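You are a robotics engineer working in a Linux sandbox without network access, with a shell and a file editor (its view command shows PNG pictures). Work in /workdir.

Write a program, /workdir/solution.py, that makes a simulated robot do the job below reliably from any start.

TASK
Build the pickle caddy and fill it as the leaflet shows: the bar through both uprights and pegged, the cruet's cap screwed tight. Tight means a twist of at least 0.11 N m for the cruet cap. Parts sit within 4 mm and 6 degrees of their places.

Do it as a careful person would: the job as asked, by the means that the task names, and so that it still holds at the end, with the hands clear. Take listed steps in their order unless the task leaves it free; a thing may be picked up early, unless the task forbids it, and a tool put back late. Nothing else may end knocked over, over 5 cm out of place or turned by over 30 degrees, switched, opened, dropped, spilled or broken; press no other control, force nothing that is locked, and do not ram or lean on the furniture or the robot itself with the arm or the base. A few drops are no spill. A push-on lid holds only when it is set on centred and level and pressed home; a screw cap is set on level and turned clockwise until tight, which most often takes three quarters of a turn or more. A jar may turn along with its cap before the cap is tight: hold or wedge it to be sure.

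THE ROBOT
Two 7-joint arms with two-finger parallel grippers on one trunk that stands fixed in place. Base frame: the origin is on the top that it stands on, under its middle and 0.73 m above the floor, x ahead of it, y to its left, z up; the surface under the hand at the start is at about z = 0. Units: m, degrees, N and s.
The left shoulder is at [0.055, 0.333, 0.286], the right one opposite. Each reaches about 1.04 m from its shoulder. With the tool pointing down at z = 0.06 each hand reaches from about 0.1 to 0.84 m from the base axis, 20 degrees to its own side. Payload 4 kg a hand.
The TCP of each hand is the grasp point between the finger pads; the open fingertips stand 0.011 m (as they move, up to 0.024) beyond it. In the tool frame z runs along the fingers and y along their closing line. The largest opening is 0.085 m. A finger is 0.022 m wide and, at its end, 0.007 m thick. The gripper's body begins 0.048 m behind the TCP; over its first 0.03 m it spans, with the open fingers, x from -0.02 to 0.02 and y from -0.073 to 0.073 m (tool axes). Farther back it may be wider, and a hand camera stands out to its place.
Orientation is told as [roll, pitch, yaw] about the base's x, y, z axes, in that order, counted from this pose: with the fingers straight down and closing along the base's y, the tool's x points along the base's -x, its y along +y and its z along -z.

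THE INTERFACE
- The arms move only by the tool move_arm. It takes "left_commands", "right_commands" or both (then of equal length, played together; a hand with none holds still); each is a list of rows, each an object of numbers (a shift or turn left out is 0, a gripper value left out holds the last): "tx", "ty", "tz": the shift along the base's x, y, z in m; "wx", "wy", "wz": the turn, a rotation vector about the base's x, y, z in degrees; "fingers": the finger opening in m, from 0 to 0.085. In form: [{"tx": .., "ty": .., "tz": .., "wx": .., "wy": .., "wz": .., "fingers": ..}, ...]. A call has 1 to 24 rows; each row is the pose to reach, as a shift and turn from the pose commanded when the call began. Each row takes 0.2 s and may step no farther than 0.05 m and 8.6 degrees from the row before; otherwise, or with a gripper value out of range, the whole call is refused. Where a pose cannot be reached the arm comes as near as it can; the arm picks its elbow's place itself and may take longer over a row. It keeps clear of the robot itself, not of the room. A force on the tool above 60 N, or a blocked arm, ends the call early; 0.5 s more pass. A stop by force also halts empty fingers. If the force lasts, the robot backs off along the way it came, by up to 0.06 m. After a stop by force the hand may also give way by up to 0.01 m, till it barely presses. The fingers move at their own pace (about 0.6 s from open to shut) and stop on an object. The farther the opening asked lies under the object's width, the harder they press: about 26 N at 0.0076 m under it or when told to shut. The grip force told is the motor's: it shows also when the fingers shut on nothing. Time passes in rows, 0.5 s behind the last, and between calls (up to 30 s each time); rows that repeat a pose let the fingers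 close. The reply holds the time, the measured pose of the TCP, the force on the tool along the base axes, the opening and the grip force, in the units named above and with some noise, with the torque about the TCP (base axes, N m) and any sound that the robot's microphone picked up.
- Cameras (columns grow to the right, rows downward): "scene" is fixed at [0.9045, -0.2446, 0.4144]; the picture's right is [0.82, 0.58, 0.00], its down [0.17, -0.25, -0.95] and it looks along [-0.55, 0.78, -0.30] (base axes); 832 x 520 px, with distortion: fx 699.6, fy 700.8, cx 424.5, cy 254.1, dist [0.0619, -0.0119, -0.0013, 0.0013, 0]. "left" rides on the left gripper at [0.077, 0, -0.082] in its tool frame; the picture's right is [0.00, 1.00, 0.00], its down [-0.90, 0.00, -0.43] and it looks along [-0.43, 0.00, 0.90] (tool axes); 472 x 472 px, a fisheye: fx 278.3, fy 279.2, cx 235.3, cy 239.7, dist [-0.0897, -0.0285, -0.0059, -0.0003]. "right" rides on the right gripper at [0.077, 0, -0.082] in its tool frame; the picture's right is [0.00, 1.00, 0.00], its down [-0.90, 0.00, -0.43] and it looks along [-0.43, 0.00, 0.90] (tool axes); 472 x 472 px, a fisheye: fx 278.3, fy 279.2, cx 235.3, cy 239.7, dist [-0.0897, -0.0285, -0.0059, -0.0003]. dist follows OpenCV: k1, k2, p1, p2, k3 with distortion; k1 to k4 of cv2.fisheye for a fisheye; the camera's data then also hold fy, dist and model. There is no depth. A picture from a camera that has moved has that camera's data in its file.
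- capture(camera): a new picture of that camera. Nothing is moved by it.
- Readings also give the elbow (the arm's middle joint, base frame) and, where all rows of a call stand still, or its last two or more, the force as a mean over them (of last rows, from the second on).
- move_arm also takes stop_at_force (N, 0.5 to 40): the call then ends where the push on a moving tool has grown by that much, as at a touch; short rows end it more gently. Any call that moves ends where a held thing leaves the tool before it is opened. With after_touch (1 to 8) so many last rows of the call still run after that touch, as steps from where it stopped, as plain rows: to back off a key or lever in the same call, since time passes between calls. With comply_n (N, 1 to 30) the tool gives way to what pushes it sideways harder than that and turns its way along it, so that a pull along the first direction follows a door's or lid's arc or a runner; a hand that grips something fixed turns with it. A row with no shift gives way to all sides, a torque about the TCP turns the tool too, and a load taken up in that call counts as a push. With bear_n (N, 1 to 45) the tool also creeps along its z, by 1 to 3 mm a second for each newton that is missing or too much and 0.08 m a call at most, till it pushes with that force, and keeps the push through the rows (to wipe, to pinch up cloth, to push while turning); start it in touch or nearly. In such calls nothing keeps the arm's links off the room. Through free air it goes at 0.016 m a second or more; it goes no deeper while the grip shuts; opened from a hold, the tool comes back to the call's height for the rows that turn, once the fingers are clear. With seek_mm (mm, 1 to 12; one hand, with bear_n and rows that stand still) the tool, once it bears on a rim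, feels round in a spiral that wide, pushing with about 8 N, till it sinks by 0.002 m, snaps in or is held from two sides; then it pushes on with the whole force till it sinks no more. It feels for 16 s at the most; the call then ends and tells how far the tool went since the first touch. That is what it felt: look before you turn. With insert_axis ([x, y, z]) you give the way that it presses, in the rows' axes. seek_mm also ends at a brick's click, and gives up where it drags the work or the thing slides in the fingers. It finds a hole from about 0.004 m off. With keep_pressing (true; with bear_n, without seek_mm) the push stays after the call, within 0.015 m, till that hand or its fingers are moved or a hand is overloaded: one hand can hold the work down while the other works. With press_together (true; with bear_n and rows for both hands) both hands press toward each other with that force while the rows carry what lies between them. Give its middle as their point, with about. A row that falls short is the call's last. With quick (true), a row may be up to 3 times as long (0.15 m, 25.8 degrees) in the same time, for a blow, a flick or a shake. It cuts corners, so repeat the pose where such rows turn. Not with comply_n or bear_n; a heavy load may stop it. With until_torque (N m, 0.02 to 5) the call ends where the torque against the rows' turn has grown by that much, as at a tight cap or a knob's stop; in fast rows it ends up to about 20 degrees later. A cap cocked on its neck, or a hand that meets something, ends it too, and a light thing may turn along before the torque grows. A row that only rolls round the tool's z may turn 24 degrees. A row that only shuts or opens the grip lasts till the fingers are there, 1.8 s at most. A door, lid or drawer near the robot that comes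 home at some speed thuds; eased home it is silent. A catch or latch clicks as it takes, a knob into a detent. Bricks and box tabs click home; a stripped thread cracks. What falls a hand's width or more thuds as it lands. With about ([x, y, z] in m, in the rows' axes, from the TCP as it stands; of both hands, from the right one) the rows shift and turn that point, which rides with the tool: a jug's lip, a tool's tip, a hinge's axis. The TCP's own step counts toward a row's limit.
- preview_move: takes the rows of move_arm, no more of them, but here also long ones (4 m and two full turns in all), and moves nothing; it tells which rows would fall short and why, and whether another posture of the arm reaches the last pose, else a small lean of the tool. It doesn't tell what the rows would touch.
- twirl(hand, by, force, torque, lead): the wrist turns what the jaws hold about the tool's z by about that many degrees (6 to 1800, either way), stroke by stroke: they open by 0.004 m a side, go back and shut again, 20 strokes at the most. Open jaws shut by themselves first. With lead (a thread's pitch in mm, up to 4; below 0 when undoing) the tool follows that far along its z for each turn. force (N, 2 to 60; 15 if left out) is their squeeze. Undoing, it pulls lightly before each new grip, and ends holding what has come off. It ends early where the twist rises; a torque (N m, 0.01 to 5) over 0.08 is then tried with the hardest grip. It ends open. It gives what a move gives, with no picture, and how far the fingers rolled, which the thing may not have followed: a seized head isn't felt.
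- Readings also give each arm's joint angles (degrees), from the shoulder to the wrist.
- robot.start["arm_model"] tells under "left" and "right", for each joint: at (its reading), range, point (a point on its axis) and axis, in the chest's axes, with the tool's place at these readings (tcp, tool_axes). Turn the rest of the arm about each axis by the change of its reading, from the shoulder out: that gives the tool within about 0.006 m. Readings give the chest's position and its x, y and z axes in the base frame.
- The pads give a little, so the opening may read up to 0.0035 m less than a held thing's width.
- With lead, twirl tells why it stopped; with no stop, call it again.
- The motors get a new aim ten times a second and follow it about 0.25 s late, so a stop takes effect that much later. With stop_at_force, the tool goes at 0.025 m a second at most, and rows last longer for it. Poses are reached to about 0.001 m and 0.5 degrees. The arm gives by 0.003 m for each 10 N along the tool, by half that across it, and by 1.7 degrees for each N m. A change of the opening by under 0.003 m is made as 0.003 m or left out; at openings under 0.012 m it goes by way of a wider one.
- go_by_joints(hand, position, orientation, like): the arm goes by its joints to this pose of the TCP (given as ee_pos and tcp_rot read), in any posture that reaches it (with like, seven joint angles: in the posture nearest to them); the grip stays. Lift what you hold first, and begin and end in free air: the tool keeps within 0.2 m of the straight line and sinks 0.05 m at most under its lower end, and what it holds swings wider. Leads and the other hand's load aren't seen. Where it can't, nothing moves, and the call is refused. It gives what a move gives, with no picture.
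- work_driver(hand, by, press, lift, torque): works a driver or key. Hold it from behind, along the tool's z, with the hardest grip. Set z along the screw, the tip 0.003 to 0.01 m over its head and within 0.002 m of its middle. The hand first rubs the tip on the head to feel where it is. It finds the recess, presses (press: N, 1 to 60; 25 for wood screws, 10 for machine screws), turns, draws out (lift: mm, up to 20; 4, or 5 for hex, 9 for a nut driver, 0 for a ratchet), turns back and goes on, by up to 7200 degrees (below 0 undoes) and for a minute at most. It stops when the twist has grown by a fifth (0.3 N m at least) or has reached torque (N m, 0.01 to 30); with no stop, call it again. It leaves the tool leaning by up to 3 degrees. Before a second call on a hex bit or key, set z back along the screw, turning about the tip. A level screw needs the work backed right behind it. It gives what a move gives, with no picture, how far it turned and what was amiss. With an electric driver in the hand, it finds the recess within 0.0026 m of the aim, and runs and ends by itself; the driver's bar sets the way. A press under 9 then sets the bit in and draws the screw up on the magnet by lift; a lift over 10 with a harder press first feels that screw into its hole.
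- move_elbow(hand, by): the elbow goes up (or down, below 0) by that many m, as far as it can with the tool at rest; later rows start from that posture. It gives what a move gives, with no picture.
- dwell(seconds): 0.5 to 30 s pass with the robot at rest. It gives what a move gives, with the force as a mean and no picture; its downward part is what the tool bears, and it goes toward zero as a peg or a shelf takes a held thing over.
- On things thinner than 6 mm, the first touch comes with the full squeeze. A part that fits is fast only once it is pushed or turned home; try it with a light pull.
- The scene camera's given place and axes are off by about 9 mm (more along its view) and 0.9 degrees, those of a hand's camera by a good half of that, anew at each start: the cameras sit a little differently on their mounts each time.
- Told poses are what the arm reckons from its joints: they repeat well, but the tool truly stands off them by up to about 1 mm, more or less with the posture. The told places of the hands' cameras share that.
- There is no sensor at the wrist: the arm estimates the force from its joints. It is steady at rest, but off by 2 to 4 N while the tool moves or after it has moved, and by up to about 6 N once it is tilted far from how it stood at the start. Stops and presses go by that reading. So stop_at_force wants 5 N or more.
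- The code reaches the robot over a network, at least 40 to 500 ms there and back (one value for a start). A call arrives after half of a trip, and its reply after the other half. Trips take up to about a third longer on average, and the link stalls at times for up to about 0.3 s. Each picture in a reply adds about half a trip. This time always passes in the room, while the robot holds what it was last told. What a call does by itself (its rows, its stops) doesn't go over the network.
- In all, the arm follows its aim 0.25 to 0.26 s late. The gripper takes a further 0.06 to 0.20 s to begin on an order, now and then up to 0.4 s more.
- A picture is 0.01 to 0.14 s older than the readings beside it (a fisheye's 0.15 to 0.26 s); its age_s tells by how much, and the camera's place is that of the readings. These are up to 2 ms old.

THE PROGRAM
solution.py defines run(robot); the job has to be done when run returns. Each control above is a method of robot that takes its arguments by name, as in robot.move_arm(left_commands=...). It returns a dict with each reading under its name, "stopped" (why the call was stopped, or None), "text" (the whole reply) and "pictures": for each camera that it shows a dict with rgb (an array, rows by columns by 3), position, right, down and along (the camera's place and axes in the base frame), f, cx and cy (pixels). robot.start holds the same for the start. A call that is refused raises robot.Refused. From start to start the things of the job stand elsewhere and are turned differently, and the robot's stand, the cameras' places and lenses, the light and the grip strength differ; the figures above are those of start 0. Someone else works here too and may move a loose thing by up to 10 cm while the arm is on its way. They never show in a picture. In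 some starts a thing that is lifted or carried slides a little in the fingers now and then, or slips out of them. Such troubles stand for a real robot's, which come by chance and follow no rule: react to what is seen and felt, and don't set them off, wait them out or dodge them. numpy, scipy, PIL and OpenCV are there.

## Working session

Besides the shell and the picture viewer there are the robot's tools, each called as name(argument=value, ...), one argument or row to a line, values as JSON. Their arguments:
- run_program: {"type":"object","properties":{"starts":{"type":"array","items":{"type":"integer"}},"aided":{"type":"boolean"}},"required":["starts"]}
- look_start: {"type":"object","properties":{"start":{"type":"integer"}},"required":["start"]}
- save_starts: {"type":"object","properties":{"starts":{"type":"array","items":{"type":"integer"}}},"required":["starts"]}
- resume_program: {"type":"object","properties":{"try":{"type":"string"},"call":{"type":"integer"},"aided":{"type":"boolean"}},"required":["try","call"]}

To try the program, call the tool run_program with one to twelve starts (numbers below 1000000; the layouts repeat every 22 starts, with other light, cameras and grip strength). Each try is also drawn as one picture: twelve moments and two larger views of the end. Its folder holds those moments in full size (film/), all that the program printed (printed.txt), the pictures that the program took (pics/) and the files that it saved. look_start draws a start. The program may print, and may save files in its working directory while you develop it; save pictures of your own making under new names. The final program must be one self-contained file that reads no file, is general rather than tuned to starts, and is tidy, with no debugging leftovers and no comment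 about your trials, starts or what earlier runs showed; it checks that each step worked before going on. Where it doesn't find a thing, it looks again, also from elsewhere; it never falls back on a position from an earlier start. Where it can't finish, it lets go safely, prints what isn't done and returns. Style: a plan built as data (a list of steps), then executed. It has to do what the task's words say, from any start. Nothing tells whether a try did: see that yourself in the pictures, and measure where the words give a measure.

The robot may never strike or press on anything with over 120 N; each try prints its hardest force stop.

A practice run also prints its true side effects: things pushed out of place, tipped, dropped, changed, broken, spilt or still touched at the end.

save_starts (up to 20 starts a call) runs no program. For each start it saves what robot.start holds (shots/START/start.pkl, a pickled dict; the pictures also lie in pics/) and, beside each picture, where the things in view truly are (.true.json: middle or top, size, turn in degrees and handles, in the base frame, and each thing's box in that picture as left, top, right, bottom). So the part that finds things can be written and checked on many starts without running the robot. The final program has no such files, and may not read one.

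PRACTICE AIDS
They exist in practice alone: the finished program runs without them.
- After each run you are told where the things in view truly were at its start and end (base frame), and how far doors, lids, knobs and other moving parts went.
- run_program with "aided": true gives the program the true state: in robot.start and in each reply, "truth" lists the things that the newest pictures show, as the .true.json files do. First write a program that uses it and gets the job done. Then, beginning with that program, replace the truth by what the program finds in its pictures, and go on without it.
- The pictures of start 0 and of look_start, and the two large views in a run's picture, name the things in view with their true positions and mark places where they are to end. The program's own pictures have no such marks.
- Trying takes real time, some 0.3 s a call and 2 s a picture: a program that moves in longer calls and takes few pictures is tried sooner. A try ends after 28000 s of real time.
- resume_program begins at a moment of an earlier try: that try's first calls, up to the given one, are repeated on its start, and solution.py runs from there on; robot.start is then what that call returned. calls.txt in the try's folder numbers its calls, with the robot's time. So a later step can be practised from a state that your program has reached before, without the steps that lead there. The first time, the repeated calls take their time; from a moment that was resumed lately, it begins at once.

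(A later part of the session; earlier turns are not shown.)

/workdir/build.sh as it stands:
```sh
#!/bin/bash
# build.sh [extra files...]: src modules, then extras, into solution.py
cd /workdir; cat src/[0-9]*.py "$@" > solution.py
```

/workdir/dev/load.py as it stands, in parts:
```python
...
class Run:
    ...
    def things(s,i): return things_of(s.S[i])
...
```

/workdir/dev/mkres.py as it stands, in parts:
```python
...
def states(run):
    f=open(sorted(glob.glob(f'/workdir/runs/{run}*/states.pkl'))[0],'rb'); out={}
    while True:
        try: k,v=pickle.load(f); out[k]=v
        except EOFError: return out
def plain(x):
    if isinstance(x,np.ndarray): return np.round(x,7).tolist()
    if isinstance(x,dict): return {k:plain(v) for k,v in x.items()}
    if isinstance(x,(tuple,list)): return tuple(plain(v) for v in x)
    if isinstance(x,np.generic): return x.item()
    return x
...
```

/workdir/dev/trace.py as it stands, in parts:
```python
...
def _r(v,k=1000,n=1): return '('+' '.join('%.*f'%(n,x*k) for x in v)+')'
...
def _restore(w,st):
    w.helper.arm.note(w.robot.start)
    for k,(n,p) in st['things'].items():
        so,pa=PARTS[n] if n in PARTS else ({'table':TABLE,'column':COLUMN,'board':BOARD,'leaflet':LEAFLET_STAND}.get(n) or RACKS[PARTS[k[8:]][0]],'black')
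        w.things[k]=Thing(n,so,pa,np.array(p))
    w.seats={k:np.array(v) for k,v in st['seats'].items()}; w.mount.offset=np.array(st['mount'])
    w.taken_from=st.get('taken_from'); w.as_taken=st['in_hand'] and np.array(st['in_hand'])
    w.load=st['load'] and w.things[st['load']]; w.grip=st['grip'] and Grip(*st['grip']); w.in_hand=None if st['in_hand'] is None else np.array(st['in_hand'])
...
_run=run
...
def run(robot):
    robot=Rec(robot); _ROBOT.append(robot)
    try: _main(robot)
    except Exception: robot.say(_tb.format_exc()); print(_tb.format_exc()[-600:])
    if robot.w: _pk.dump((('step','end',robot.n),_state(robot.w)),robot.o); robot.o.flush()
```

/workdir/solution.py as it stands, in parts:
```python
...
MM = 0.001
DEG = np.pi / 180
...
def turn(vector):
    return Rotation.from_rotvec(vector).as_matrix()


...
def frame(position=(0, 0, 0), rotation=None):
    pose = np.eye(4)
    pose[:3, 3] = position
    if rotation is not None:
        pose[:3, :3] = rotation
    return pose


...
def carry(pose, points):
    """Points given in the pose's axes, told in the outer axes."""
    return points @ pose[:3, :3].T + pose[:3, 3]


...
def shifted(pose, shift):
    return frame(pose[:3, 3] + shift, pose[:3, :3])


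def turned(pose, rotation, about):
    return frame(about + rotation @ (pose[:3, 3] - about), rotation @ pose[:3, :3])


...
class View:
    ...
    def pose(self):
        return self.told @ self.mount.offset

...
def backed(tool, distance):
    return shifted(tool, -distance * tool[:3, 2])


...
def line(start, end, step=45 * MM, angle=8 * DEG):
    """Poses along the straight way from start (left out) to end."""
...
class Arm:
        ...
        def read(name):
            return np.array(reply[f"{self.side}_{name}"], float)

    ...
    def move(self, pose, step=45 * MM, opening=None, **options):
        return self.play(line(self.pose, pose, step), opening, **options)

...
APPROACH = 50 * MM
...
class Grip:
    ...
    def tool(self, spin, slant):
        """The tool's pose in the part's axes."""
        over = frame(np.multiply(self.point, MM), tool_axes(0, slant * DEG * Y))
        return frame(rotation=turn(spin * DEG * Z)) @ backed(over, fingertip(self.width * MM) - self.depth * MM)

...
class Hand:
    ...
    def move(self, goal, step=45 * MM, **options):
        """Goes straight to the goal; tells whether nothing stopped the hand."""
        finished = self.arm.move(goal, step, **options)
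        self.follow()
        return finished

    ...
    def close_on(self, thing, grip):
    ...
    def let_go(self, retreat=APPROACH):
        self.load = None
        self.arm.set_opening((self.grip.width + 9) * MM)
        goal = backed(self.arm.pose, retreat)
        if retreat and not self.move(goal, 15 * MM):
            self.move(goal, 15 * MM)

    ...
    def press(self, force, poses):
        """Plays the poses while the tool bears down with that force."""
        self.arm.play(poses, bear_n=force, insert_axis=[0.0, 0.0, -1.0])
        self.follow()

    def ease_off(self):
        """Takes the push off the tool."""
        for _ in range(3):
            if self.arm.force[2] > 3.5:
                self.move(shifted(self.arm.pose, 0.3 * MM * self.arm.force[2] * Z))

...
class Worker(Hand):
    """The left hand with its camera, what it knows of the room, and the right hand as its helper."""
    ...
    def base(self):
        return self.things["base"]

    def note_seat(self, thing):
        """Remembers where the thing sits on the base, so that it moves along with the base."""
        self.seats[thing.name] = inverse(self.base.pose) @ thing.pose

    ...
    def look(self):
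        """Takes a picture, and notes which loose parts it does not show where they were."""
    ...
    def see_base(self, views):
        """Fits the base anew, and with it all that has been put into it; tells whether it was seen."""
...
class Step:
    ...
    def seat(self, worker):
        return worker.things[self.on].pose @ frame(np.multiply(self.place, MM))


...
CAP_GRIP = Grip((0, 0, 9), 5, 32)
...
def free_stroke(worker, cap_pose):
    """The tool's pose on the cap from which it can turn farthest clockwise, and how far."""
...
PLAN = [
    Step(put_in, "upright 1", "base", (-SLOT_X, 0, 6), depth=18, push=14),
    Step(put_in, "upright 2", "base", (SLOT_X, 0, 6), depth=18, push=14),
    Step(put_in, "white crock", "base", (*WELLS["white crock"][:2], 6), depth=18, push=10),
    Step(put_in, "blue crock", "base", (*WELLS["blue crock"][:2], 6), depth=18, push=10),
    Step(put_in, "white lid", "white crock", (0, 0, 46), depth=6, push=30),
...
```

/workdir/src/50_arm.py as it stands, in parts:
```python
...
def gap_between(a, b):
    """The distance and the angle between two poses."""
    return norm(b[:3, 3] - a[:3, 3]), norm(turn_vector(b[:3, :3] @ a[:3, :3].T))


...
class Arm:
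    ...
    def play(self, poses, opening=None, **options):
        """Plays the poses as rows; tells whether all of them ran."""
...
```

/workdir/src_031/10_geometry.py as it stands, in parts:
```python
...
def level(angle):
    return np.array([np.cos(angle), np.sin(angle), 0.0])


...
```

```bash
cd /workdir && cat > dev/wedge.py <<'EOF'


def _stroke(worker, start, angle, push, wedge):
    arm, cap, R = worker.arm, worker.things["cap"], worker.robot
    def grasp():
        return frame(carry(cap.pose, CAP_GRIP.tool(0, 0)[:3, 3]), start[:3, :3])
    worker.move(grasp(), 10 * MM)
    worker.see_base([worker.look()])
    T={x['name']:x for x in R.truth}; b,c,k=T['caddy base'],T['soy cruet'],T['cruet cap']
    print('rel %.0f cruet %.0f tilt %d z %.3f base %s %.0f'%((c['yaw']-k['yaw']-_REL0)%360+360,c['yaw'],c['tilt'],k['centre'][2],b['centre'][:2],b['yaw']))
    if not push: return
    worker.move(grasp(), 10 * MM)
    worker.close_on(cap, CAP_GRIP)
    worker.note_seat(cap)
    z0=arm.pose[2,3]; f0=arm.force
    out=worker.base.pose[:3, 1]
    foot = worker.things["cruet"].pose[:3, 3] + 23 * MM * out
    lean=turn(-wedge * worker.base.pose[:3, 0])
    worker.move(shifted(turned(arm.pose, lean, foot), -0.3 * MM * push * Z))
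    f1=arm.force
    worker.press(push, [arm.pose] * 2 + line(arm.pose, arm.pose @ frame(rotation=turn(angle * Z))))
    loaded = arm.torque[2]; f2=arm.force
    worker.ease_off()
    worker.move(turned(arm.pose, lean.T, foot))
    print('   N%d w%.0f side %.1f %.1f %.1f fz %.1f %.1f Tz %.2f %.2f sank %.1f'%(push,wedge/DEG,f0@out,f1@out,f2@out,f1[2],f2[2],loaded,arm.torque[2],(z0-arm.pose[2,3])/MM))
    worker.let_go(0)

def _exp(w,robot):
    step=PLAN[7]
    w.load=None
    w.things['cap'].pose=step.seat(w); w.note_seat(w.things['cap'])
    start, angle = free_stroke(w, step.seat(w))
    for push,wedge in _SEQ+[(0,0)]:
        _stroke(w,start,45*DEG,push,wedge*DEG)
    w.move(backed(w.arm.pose, APPROACH), 15 * MM)
    w.look(); print([(x['name'],x['tilt']) for x in robot.truth if x['tilt']>0 and x['name'] in ('soy cruet','cruet cap')])
EOF
cat > dev/mkwedge.py <<'EOF'
"""mkwedge.py RUN CAPTURE REL0 SEQ"""
import sys,pickle,subprocess
sys.argv,a=sys.argv[:1],sys.argv[1:]
src=open('/workdir/dev/mkres.py').read().split('run,name=')[0]; exec(src)
S=states(a[0])
open('/workdir/dev/_res.py','w').write(f'''
_ST={plain(S[int(a[1])])!r}
_REL0={a[2]}
_SEQ={a[3]}
def _main(robot):
    if robot.start['t']<1: return _run(robot)
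    w=Worker(robot); _restore(w,_ST); _exp(w,robot)
''')
subprocess.run(['/workdir/build.sh','dev/trace.py','dev/_res.py','dev/wedge.py'])
EOF
python3 dev/mkwedge.py 033_start86 379 -106 "[(9,4),(9,5),(9,6),(9,7),(9,8),(9,9)]" && python3 -c "import ast;ast.parse(open('solution.py').read())"; sed -n '1,3p' runs/033_start86/calls.txt; grep "^37[5-9]" runs/033_start86/calls.txt
```

```text
1 1.9 s move_arm
2 2.7 s move_arm
3 4.0 s move_arm
375 572.2 s move_arm
376 573.2 s move_arm
377 576.1 s move_arm
378 577.2 s dwell
379 577.2 s capture
```

resume_program(
  try="033_start86",
  call=377,
  aided=true,
)

```text
start 86: the program ran to its end; ended at 650 s after 72 calls; force stops 0; side effects: none; picture: runs/034_start86/film.png
truly, at the start (base frame, m): caddy base middle [0.39, 0.65, 0.024], turned 90.0 degrees; white pickle crock middle [0.515, 0.585, 0.038], turned -105.0 degrees; blue pickle crock middle [0.452, 1.022, 0.035], turned -66.0 degrees; soy cruet middle [0.36, 0.328, 0.049], turned -22.0 degrees; chilli shaker middle [0.42, 0.899, 0.052], turned -35.0 degrees; caddy upright middle [0.44, 0.45, 0.085], turned 90.0 degrees; locking peg middle [0.47, 0.36, 0.038], turned 90.0 degrees; caddy upright middle [0.44, 0.85, 0.085], turned 90.0 degrees; locking peg middle [0.47, 0.94, 0.038], turned 90.0 degrees; carrying bar middle [0.266, 0.605, 0.02], turned -86.0 degrees; white crock lid middle [0.495, 0.273, 0.02], turned 0.0 degrees; blue crock lid middle [0.226, 0.939, 0.025], turned 133.0 degrees; cruet cap middle [0.178, 0.372, 0.014], turned 101.0 degrees; pickle caddy leaflet middle [0.089, 0.632, 0.133], turned 92.0 degrees; teal t-shirt middle [0.328, -0.09, 0.022], its own corners (two of the hem, then the upper outer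 ends) [[0.379, -0.067, 0.003], [0.324, -0.096, 0.002], [0.296, -0.028, 0.001], [0.372, -0.205, 0.002]], the middle of its top edge [0.283, -0.125, 0.002], 22% lying open; black board middle [0.37, 0.65, 0.015], turned 90.0 degrees
truly, at the end (base frame, m): caddy base middle [0.39, 0.65, 0.024], turned 90.0 degrees; white pickle crock middle [0.426, 0.614, 0.044], turned -106.0 degrees; blue pickle crock middle [0.426, 0.687, 0.044], turned -59.0 degrees; soy cruet middle [0.354, 0.613, 0.055], turned 137.0 degrees; chilli shaker middle [0.42, 0.899, 0.052], turned -35.0 degrees; caddy upright middle [0.39, 0.561, 0.091], turned 90.0 degrees; locking peg middle [0.47, 0.36, 0.038], turned 90.0 degrees; caddy upright middle [0.39, 0.739, 0.091], turned 90.0 degrees; locking peg middle [0.47, 0.94, 0.038], turned 90.0 degrees; carrying bar middle [0.266, 0.605, 0.02], turned -86.0 degrees; white crock lid middle [0.426, 0.614, 0.077], turned 59.0 degrees; blue crock lid middle [0.427, 0.687, 0.077], turned 143.0 degrees; cruet cap middle [0.354, 0.613, 0.094], turned -110.0 degrees; black board middle [0.37, 0.65, 0.015], turned 90.0 degrees; pickle caddy leaflet middle [0.089, 0.632, 0.133], turned 92.0 degrees; teal t-shirt middle [0.328, -0.09, 0.022], its own corners (two of the hem, then the upper outer ends) [[0.379, -0.067, 0.003], [0.324, -0.096, 0.002], [0.296, -0.028, 0.001], [0.372, -0.205, 0.002]], the middle of its top edge [0.283, -0.125, 0.002], 22% lying open
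rel 701 cruet -52 tilt 0 z 0.094 base [0.391, 0.65] 90
   N9 w4 side 0.8 0.6 0.1 fz 5.4 11.9 Tz 0.13 0.03 sank 0.8
rel 707 cruet -79 tilt 0 z 0.094 base [0.391, 0.65] 90
   N9 w5 side 1.3 -1.0 0.2 fz 6.0 9.8 Tz -0.11 0.12 sank 0.1
rel 708 cruet -108 tilt 0 z 0.094 base [0.391, 0.65] 90
   N9 w6 side 1.6 0.1 -1.2 fz 4.1 10.1 Tz 0.07 0.04 sank 0.6
rel 708 cruet -138 tilt 0 z 0.094 base [0.391, 0.65] 90
   N9 w7 side 1.8 -0.4 0.4 fz 5.5 8.5 Tz -0.06 0.10 sank 1.1
rel 709 cruet -168 tilt 0 z 0.094 base [0.391, 0.65] 90
   N9 w8 side 1.4 -0.1 -0.9 fz 4.5 7.4 Tz 0.23 0.02 sank 1.4
rel 712 cruet 167 tilt 0 z 0.094 base [0.391, 0.65] 90
   N9 w9 side 1.5 -0.2 -0.4 fz 4.4 9.5 Tz 0.10 0.01 sank 0.3
rel 713 cruet 137 tilt 0 z 0.094 base [0.39, 0.65] 90
Traceback (most recent call last):
  File "solution.py", line 2358, in run
    try: _main(robot)
         ~~~~~^^^^^^^
  File "solution.py", line 2367, in _main
    w=Worker(robot); _restore(w,_ST); _exp(w,robot)
                                      ~~~~^^^^^^^^^
  File "solution.py", line 2403, in _exp
    w.look(); print([(x['name'],x['tilt']) for x in robot.truth if x['tilt']>0 and x['name'] in ('soy cruet','cruet cap')])
                                                                   ~^^^^^^^^
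KeyError: 'tilt'
```

```bash
cd /workdir && cat > dev/wedge.py <<'EOF'


def _tell(w,tag,cap=True):
    R=w.robot
    if cap: R.capture(camera='left')
    T={x['name']:x for x in R.truth}; b,c,k=T['caddy base'],T['soy cruet'],T['cruet cap']
    print('%-7s rel %.0f cruet %s y%.0f t%d cap %s y%.0f base %s %.0f | tcp %s F %s'%(tag,(c['yaw']-k['yaw']-_REL0-400)%360+400,_r(c['centre'],1000,0),c['yaw'],c['tilt'],_r(k['centre'],1000,0),k['yaw'],_r(b['centre'][:2],1000,0),b['yaw'],_r(w.arm.pose[:3,3]),_r(w.arm.force,1)))

def _stroke(worker, start, angle, push, wedge, rot=1, way=90, step=8):
    arm, cap, R = worker.arm, worker.things["cap"], worker.robot
    def grasp():
        return frame(carry(cap.pose, CAP_GRIP.tool(0, 0)[:3, 3]), start[:3, :3])
    worker.move(grasp(), 10 * MM)
    worker.see_base([worker.look()])
    _tell(worker,'N%d w%.0f'%(push,wedge/DEG),False)
    if not push: return
    worker.move(grasp(), 10 * MM)
    worker.close_on(cap, CAP_GRIP)
    worker.note_seat(cap)
    out=worker.base.pose[:3,:3]@level(way*DEG)
    foot = worker.things["cruet"].pose[:3, 3] + 9 * MM * Z
    lean=turn(wedge * np.cross(Z,out))
    home=arm.pose
    goal=shifted(turned(arm.pose, lean, foot), -0.3 * MM * push * Z)
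    if not rot: goal=frame(goal[:3,3],home[:3,:3])
    worker.move(goal)
    if _MID: _tell(worker,' lean')
    worker.press(push, [arm.pose] * 2 + line(arm.pose, arm.pose @ frame(rotation=turn(angle * Z)),angle=step*DEG))
    if _MID: _tell(worker,' turned')
    worker.ease_off()
    worker.move(turned(arm.pose, lean.T, foot) if rot else shifted(arm.pose,(home-goal)[:3,3]*(1,1,0)))
    worker.let_go(0)

_MID=True
def _exp(w,robot):
    step=PLAN[7]
    w.load=None
    w.things['cap'].pose=step.seat(w); w.note_seat(w.things['cap'])
    start, angle = free_stroke(w, step.seat(w))
    for push,wedge,*more in _SEQ+[(0,0)]:
        _stroke(w,start,45*DEG,push,wedge*DEG,*more)
EOF
python3 dev/mkwedge.py 033_start86 379 -106 "[(12,0),(12,6),(12,9),(12,12),(12,14)]"
```

```text
(no output)
```

resume_program(
  try="033_start86",
  call=377,
  aided=true,
)

```text
start 86: the program ran to its end; ended at 635 s after 67 calls; force stops 0; side effects: none; picture: runs/035_start86/film.png
truly, at the start (base frame, m): caddy base middle [0.39, 0.65, 0.024], turned 90.0 degrees; white pickle crock middle [0.515, 0.585, 0.038], turned -105.0 degrees; blue pickle crock middle [0.452, 1.022, 0.035], turned -66.0 degrees; soy cruet middle [0.36, 0.328, 0.049], turned -22.0 degrees; chilli shaker middle [0.42, 0.899, 0.052], turned -35.0 degrees; caddy upright middle [0.44, 0.45, 0.085], turned 90.0 degrees; locking peg middle [0.47, 0.36, 0.038], turned 90.0 degrees; caddy upright middle [0.44, 0.85, 0.085], turned 90.0 degrees; locking peg middle [0.47, 0.94, 0.038], turned 90.0 degrees; carrying bar middle [0.266, 0.605, 0.02], turned -86.0 degrees; white crock lid middle [0.495, 0.273, 0.02], turned 0.0 degrees; blue crock lid middle [0.226, 0.939, 0.025], turned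 133.0 degrees; cruet cap middle [0.178, 0.372, 0.014], turned 101.0 degrees; pickle caddy leaflet middle [0.089, 0.632, 0.133], turned 92.0 degrees; teal t-shirt middle [0.328, -0.09, 0.022], its own corners (two of the hem, then the upper outer ends) [[0.379, -0.067, 0.003], [0.324, -0.096, 0.002], [0.296, -0.028, 0.001], [0.372, -0.205, 0.002]], the middle of its top edge [0.283, -0.125, 0.002], 22% lying open; black board middle [0.37, 0.65, 0.015], turned 90.0 degrees
truly, at the end (base frame, m): caddy base middle [0.39, 0.65, 0.024], turned 90.0 degrees; white pickle crock middle [0.426, 0.615, 0.044], turned -106.0 degrees; blue pickle crock middle [0.426, 0.687, 0.044], turned -59.0 degrees; soy cruet middle [0.355, 0.614, 0.055], turned -179.0 degrees; chilli shaker middle [0.42, 0.899, 0.052], turned -35.0 degrees; caddy upright middle [0.39, 0.561, 0.091], turned 90.0 degrees; locking peg middle [0.47, 0.36, 0.038], turned 90.0 degrees; caddy upright middle [0.39, 0.739, 0.091], turned 90.0 degrees; locking peg middle [0.47, 0.94, 0.038], turned 90.0 degrees; carrying bar middle [0.266, 0.605, 0.02], turned -86.0 degrees; white crock lid middle [0.426, 0.614, 0.077], turned 59.0 degrees; blue crock lid middle [0.427, 0.688, 0.077], turned 142.0 degrees; cruet cap middle [0.355, 0.614, 0.094], turned -74.0 degrees; black board middle [0.37, 0.65, 0.015], turned 90.0 degrees; pickle caddy leaflet middle [0.089, 0.632, 0.133], turned 92.0 degrees; teal t-shirt middle [0.328, -0.09, 0.022], its own corners (two of the hem, then the upper outer ends) [[0.379, -0.067, 0.003], [0.324, -0.096, 0.002], [0.296, -0.028, 0.001], [0.372, -0.205, 0.002]], the middle of its top edge [0.283, -0.125, 0.002], 22% lying open
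N12 w0  rel 701 cruet (355 614 55) y-52 t0 cap (355 614 94) y73 base (391 650) 90 | tcp (356.9 613.5 107.6) F (-0.5 0.2 1.9)
 lean   rel 701 cruet (355 614 55) y-52 t0 cap (355 614 94) y73 base (391 650) 90 | tcp (355.5 614.4 107.3) F (-0.7 -1.5 6.2)
 turned rel 709 cruet (356 615 55) y-78 t0 cap (356 615 94) y39 base (391 650) 90 | tcp (356.4 615.1 104.4) F (-2.4 0.3 11.9)
N12 w6  rel 709 cruet (355 614 55) y-78 t0 cap (355 614 94) y39 base (391 650) 90 | tcp (356.3 613.0 104.2) F (-1.6 -0.3 1.4)
 lean   rel 709 cruet (353 615 56) y-78 t3 cap (351 615 95) y39 base (391 650) 90 | tcp (349.8 614.6 108.1) F (2.6 -1.0 8.7)
 turned rel 711 cruet (353 613 56) y-103 t4 cap (351 612 95) y12 base (391 650) 90 | tcp (348.8 615.2 104.7) F (-0.9 -0.8 11.7)
N12 w9  rel 710 cruet (354 614 55) y-103 t0 cap (354 614 94) y13 base (391 650) 90 | tcp (355.2 614.7 104.3) F (-1.2 0.1 0.7)
 lean   rel 710 cruet (352 615 57) y-102 t5 cap (348 615 96) y14 base (391 650) 90 | tcp (346.6 615.0 108.1) F (1.8 -0.3 10.0)
 turned rel 713 cruet (352 613 57) y-132 t7 cap (347 613 96) y-19 base (391 650) 90 | tcp (344.1 615.1 105.4) F (-0.6 -0.3 10.6)
N12 w12 rel 713 cruet (355 614 55) y-132 t0 cap (355 614 94) y-19 base (391 650) 90 | tcp (355.1 613.1 105.2) F (-1.9 -1.0 1.1)
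 lean   rel 713 cruet (351 615 58) y-131 t8 cap (345 615 96) y-18 base (391 650) 90 | tcp (341.4 615.2 107.7) F (1.8 -1.2 12.1)
 turned rel 721 cruet (351 613 58) y-154 t9 cap (345 611 96) y-49 base (391 650) 90 | tcp (340.6 615.5 106.2) F (-1.6 -0.8 13.4)
N12 w14 rel 721 cruet (354 613 55) y-155 t0 cap (354 613 94) y-50 base (391 650) 90 | tcp (354.9 613.3 106.2) F (-0.5 -0.1 -0.8)
 lean   rel 721 cruet (350 615 58) y-153 t11 cap (342 614 97) y-48 base (391 650) 90 | tcp (339.3 615.0 106.7) F (0.9 -0.3 9.4)
 turned rel 721 cruet (350 613 58) y-177 t11 cap (342 610 97) y-72 base (391 650) 90 | tcp (337.9 615.3 104.0) F (-1.3 0.7 11.8)
N0 w0   rel 721 cruet (355 614 55) y-179 t0 cap (355 614 94) y-74 base (390 650) 90 | tcp (354.9 614.9 105.8) F (-2.0 -1.7 1.5)
```

```bash
cd /workdir && cat > dev/look459.py <<'EOF'

def _exp(w,robot):
    w.load=None
    _tell(w,'open')
    p=w.arm.pose
    for d in (6,12,18,25,35,50):
        w.move(backed(p, d*MM), 15 * MM); _tell(w,'up%d'%d)
EOF
python3 dev/mkwedge.py 033_start86 452 -106 "[]" && cat dev/look459.py >> solution.py
```

```text
(no output)
```

resume_program(
  try="033_start86",
  call=459,
  aided=true,
)

```text
start 86: the program ran to its end; ended at 665 s after 13 calls; force stops 0; side effects: none; picture: runs/036_start86/film.png
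truly, at the start (base frame, m): caddy base middle [0.39, 0.65, 0.024], turned 90.0 degrees; white pickle crock middle [0.515, 0.585, 0.038], turned -105.0 degrees; blue pickle crock middle [0.452, 1.022, 0.035], turned -66.0 degrees; soy cruet middle [0.36, 0.328, 0.049], turned -22.0 degrees; chilli shaker middle [0.42, 0.899, 0.052], turned -35.0 degrees; caddy upright middle [0.44, 0.45, 0.085], turned 90.0 degrees; locking peg middle [0.47, 0.36, 0.038], turned 90.0 degrees; caddy upright middle [0.44, 0.85, 0.085], turned 90.0 degrees; locking peg middle [0.47, 0.94, 0.038], turned 90.0 degrees; carrying bar middle [0.266, 0.605, 0.02], turned -86.0 degrees; white crock lid middle [0.495, 0.273, 0.02], turned 0.0 degrees; blue crock lid middle [0.226, 0.939, 0.025], turned 133.0 degrees; cruet cap middle [0.178, 0.372, 0.014], turned 101.0 degrees; pickle caddy leaflet middle [0.089, 0.632, 0.133], turned 92.0 degrees; teal t-shirt middle [0.328, -0.09, 0.022], its own corners (two of the hem, then the upper outer ends) [[0.379, -0.067, 0.003], [0.324, -0.096, 0.002], [0.296, -0.028, 0.001], [0.372, -0.205, 0.002]], the middle of its top edge [0.283, -0.125, 0.002], 22% lying open; black board middle [0.37, 0.65, 0.015], turned 90.0 degrees
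truly, at the end (base frame, m): caddy base middle [0.39, 0.65, 0.024], turned 90.0 degrees; white pickle crock middle [0.426, 0.615, 0.044], turned -106.0 degrees; blue pickle crock middle [0.426, 0.687, 0.044], turned -59.0 degrees; soy cruet middle [0.355, 0.615, 0.055], turned 79.0 degrees; chilli shaker middle [0.42, 0.899, 0.052], turned -35.0 degrees; caddy upright middle [0.39, 0.562, 0.091], turned 90.0 degrees; locking peg middle [0.47, 0.36, 0.038], turned 90.0 degrees; caddy upright middle [0.39, 0.739, 0.091], turned 90.0 degrees; locking peg middle [0.47, 0.94, 0.038], turned 90.0 degrees; carrying bar middle [0.266, 0.605, 0.02], turned -86.0 degrees; white crock lid middle [0.426, 0.614, 0.077], turned 59.0 degrees; blue crock lid middle [0.427, 0.688, 0.077], turned 142.0 degrees; cruet cap middle [0.355, 0.615, 0.094], turned -168.0 degrees; black board middle [0.37, 0.65, 0.015], turned 90.0 degrees; pickle caddy leaflet middle [0.089, 0.632, 0.133], turned 92.0 degrees; teal t-shirt middle [0.328, -0.09, 0.022], its own corners (two of the hem, then the upper outer ends) [[0.379, -0.067, 0.003], [0.324, -0.096, 0.002], [0.296, -0.028, 0.001], [0.372, -0.205, 0.002]], the middle of its top edge [0.283, -0.125, 0.002], 22% lying open
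open    rel 713 cruet (355 613 56) y80 t2 cap (353 613 95) y-167 base (390 650) 90 | tcp (346.4 614.7 100.3) F (-1.8 0.5 0.2)
up6     rel 713 cruet (355 613 56) y80 t2 cap (354 613 95) y-167 base (390 650) 90 | tcp (346.1 614.1 106.7) F (-1.5 0.6 0.7)
up12    rel 713 cruet (355 613 56) y80 t2 cap (353 613 95) y-167 base (390 650) 90 | tcp (345.1 615.1 112.1) F (-1.3 1.1 -0.1)
up18    rel 713 cruet (355 615 55) y79 t0 cap (355 615 94) y-168 base (390 650) 90 | tcp (344.3 614.5 119.2) F (-1.6 0.4 1.5)
up25    rel 713 cruet (355 615 55) y79 t0 cap (355 615 94) y-168 base (390 650) 90 | tcp (343.4 615.1 123.9) F (-2.5 -0.3 -0.4)
up35    rel 713 cruet (355 615 55) y79 t0 cap (355 615 94) y-168 base (390 650) 90 | tcp (343.2 614.5 135.4) F (-2.7 -0.1 0.0)
up50    rel 713 cruet (355 615 55) y79 t0 cap (355 615 94) y-168 base (390 650) 90 | tcp (340.3 615.1 150.1) F (-2.1 0.9 0.2)
```

```bash
cd /workdir && python3 - <<'EOF'
s=open('dev/wedge.py').read()
s=s.replace("""    worker.press(push, [arm.pose] * 2 + line(arm.pose, arm.pose @ frame(rotation=turn(angle * Z)),angle=step*DEG))
    if _MID: _tell(worker,' turned')
""","""    p0=arm.pose; t0=arm.torque[2]
    arm.play([arm.pose] * 2 + line(arm.pose, arm.pose @ frame(rotation=turn(angle * Z)),angle=step*DEG),bear_n=push,insert_axis=[0.,0.,-1.],until_torque=_UT)
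    print('        turned %.0f Tz %.2f %.2f %s'%(gap_between(p0,arm.pose)[1]/DEG,t0,arm.torque[2],(arm.stopped or '')[:90]))
    if _MID: _tell(worker,' turned')
""").replace("    if _MID: _tell(worker,' lean')\n","").replace("_MID=True","_MID=True\n_UT=0.25")
open('dev/wedge.py','w').write(s)
EOF
python3 dev/mkwedge.py 033_start86 379 -106 "[(13,10),(13,12),(13,12),(13,12),(13,13),(13,0),(13,0)]"
```

```text
(no output)
```

resume_program(
  try="033_start86",
  call=377,
  aided=true,
)

```text
start 86: the program ran to its end; ended at 645 s after 75 calls; force stops 0; side effects: none; picture: runs/037_start86/film.png
truly, at the start (base frame, m): caddy base middle [0.39, 0.65, 0.024], turned 90.0 degrees; white pickle crock middle [0.515, 0.585, 0.038], turned -105.0 degrees; blue pickle crock middle [0.452, 1.022, 0.035], turned -66.0 degrees; soy cruet middle [0.36, 0.328, 0.049], turned -22.0 degrees; chilli shaker middle [0.42, 0.899, 0.052], turned -35.0 degrees; caddy upright middle [0.44, 0.45, 0.085], turned 90.0 degrees; locking peg middle [0.47, 0.36, 0.038], turned 90.0 degrees; caddy upright middle [0.44, 0.85, 0.085], turned 90.0 degrees; locking peg middle [0.47, 0.94, 0.038], turned 90.0 degrees; carrying bar middle [0.266, 0.605, 0.02], turned -86.0 degrees; white crock lid middle [0.495, 0.273, 0.02], turned 0.0 degrees; blue crock lid middle [0.226, 0.939, 0.025], turned 133.0 degrees; cruet cap middle [0.178, 0.372, 0.014], turned 101.0 degrees; pickle caddy leaflet middle [0.089, 0.632, 0.133], turned 92.0 degrees; teal t-shirt middle [0.328, -0.09, 0.022], its own corners (two of the hem, then the upper outer ends) [[0.379, -0.067, 0.003], [0.324, -0.096, 0.002], [0.296, -0.028, 0.001], [0.372, -0.205, 0.002]], the middle of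 its top edge [0.283, -0.125, 0.002], 22% lying open; black board middle [0.37, 0.65, 0.015], turned 90.0 degrees
truly, at the end (base frame, m): caddy base middle [0.391, 0.65, 0.024], turned 90.0 degrees; white pickle crock middle [0.427, 0.615, 0.044], turned -106.0 degrees; blue pickle crock middle [0.426, 0.687, 0.044], turned -59.0 degrees; soy cruet middle [0.355, 0.615, 0.055], turned -117.0 degrees; chilli shaker middle [0.42, 0.899, 0.052], turned -35.0 degrees; caddy upright middle [0.391, 0.562, 0.091], turned 90.0 degrees; locking peg middle [0.47, 0.36, 0.038], turned 90.0 degrees; caddy upright middle [0.39, 0.739, 0.091], turned 90.0 degrees; locking peg middle [0.47, 0.94, 0.038], turned 90.0 degrees; carrying bar middle [0.266, 0.605, 0.02], turned -86.0 degrees; white crock lid middle [0.427, 0.614, 0.077], turned 59.0 degrees; blue crock lid middle [0.427, 0.688, 0.077], turned 143.0 degrees; cruet cap middle [0.355, 0.615, 0.094], turned -12.0 degrees; black board middle [0.37, 0.65, 0.015], turned 90.0 degrees; pickle caddy leaflet middle [0.089, 0.632, 0.133], turned 92.0 degrees; teal t-shirt middle [0.328, -0.09, 0.022], its own corners (two of the hem, then the upper outer ends) [[0.379, -0.067, 0.003], [0.324, -0.096, 0.002], [0.296, -0.028, 0.001], [0.372, -0.205, 0.002]], the middle of its top edge [0.283, -0.125, 0.002], 22% lying open
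718 cruet (352 613 57) y-66 t8 cap (346 611 96) y42 base (391 650) 90 | tcp (343.1 615.3 104.3) F (-1.7 -0.5 12.3)
N13 w12 rel 719 cruet (354 615 55) y-65 t0 cap (354 615 94) y42 base (391 650) 90 | tcp (355.7 613.9 104.4) F (-0.9 0.7 1.5)
        turned 8 Tz -0.21 0.00 stopped in row 5 (left hand): the torque grew by the amount asked; the commanded pose is n
 turned rel 718 cruet (351 614 58) y-61 t10 cap (344 613 97) y47 base (391 650) 90 | tcp (340.0 614.6 104.8) F (-0.8 -0.2 3.1)
N13 w12 rel 718 cruet (355 614 55) y-60 t0 cap (355 614 94) y48 base (391 650) 90 | tcp (357.7 615.0 105.8) F (-1.3 0.1 1.2)
        turned 39 Tz 0.08 -0.16 stopped in row 8 (left hand): the torque grew by the amount asked; the commanded pose is n
 turned rel 721 cruet (350 613 58) y-87 t11 cap (343 612 97) y18 base (391 650) 90 | tcp (340.1 614.6 105.0) F (-2.7 0.2 2.3)
N13 w12 rel 721 cruet (354 615 55) y-89 t0 cap (354 615 94) y16 base (391 650) 90 | tcp (356.8 614.3 106.6) F (-0.9 0.5 2.7)
        turned 37 Tz 0.01 0.03 stopped in row 8 (left hand): the torque grew by the amount asked; the commanded pose is n
 turned rel 721 cruet (350 613 58) y-115 t10 cap (344 612 96) y-10 base (391 650) 90 | tcp (340.3 615.2 105.1) F (-1.5 0.6 0.1)
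N13 w13 rel 721 cruet (355 614 55) y-115 t0 cap (355 614 94) y-10 base (391 650) 90 | tcp (357.2 613.9 105.5) F (-1.6 -0.4 0.1)
        turned 4 Tz -0.22 -0.06 stopped in row 4 (left hand): the torque grew by the amount asked; the commanded pose is n
 turned rel 721 cruet (350 614 58) y-115 t10 cap (344 614 97) y-10 base (391 650) 90 | tcp (339.2 614.6 108.3) F (-1.2 -1.8 1.9)
N13 w0  rel 721 cruet (354 614 55) y-116 t0 cap (354 614 94) y-11 base (391 650) 90 | tcp (358.3 613.7 108.0) F (-1.2 0.4 0.0)
        turned 6 Tz -0.12 0.05 stopped in row 5 (left hand): the torque grew by the amount asked; the commanded pose is n
 turned rel 720 cruet (355 615 55) y-117 t0 cap (355 615 94) y-11 base (391 650) 90 | tcp (356.2 614.6 106.4) F (-1.6 -1.8 0.5)
N13 w0  rel 720 cruet (355 615 55) y-117 t0 cap (355 615 94) y-11 base (391 650) 90 | tcp (356.1 614.3 105.6) F (-1.2 -0.9 2.2)
        turned 6 Tz -0.17 -0.14 stopped in row 5 (left hand): the torque grew by the amount asked; the commanded pose is n
 turned rel 721 cruet (355 615 55) y-117 t0 cap (355 615 94) y-12 base (391 650) 90 | tcp (356.0 614.9 105.9) F (-1.4 0.0 2.9)
N0 w0   rel 721 cruet (355 615 55) y-117 t0 cap (355 615 94) y-12 base (391 650) 90 | tcp (355.7 614.8 105.9) F (-0.8 0.1 0.5)
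```

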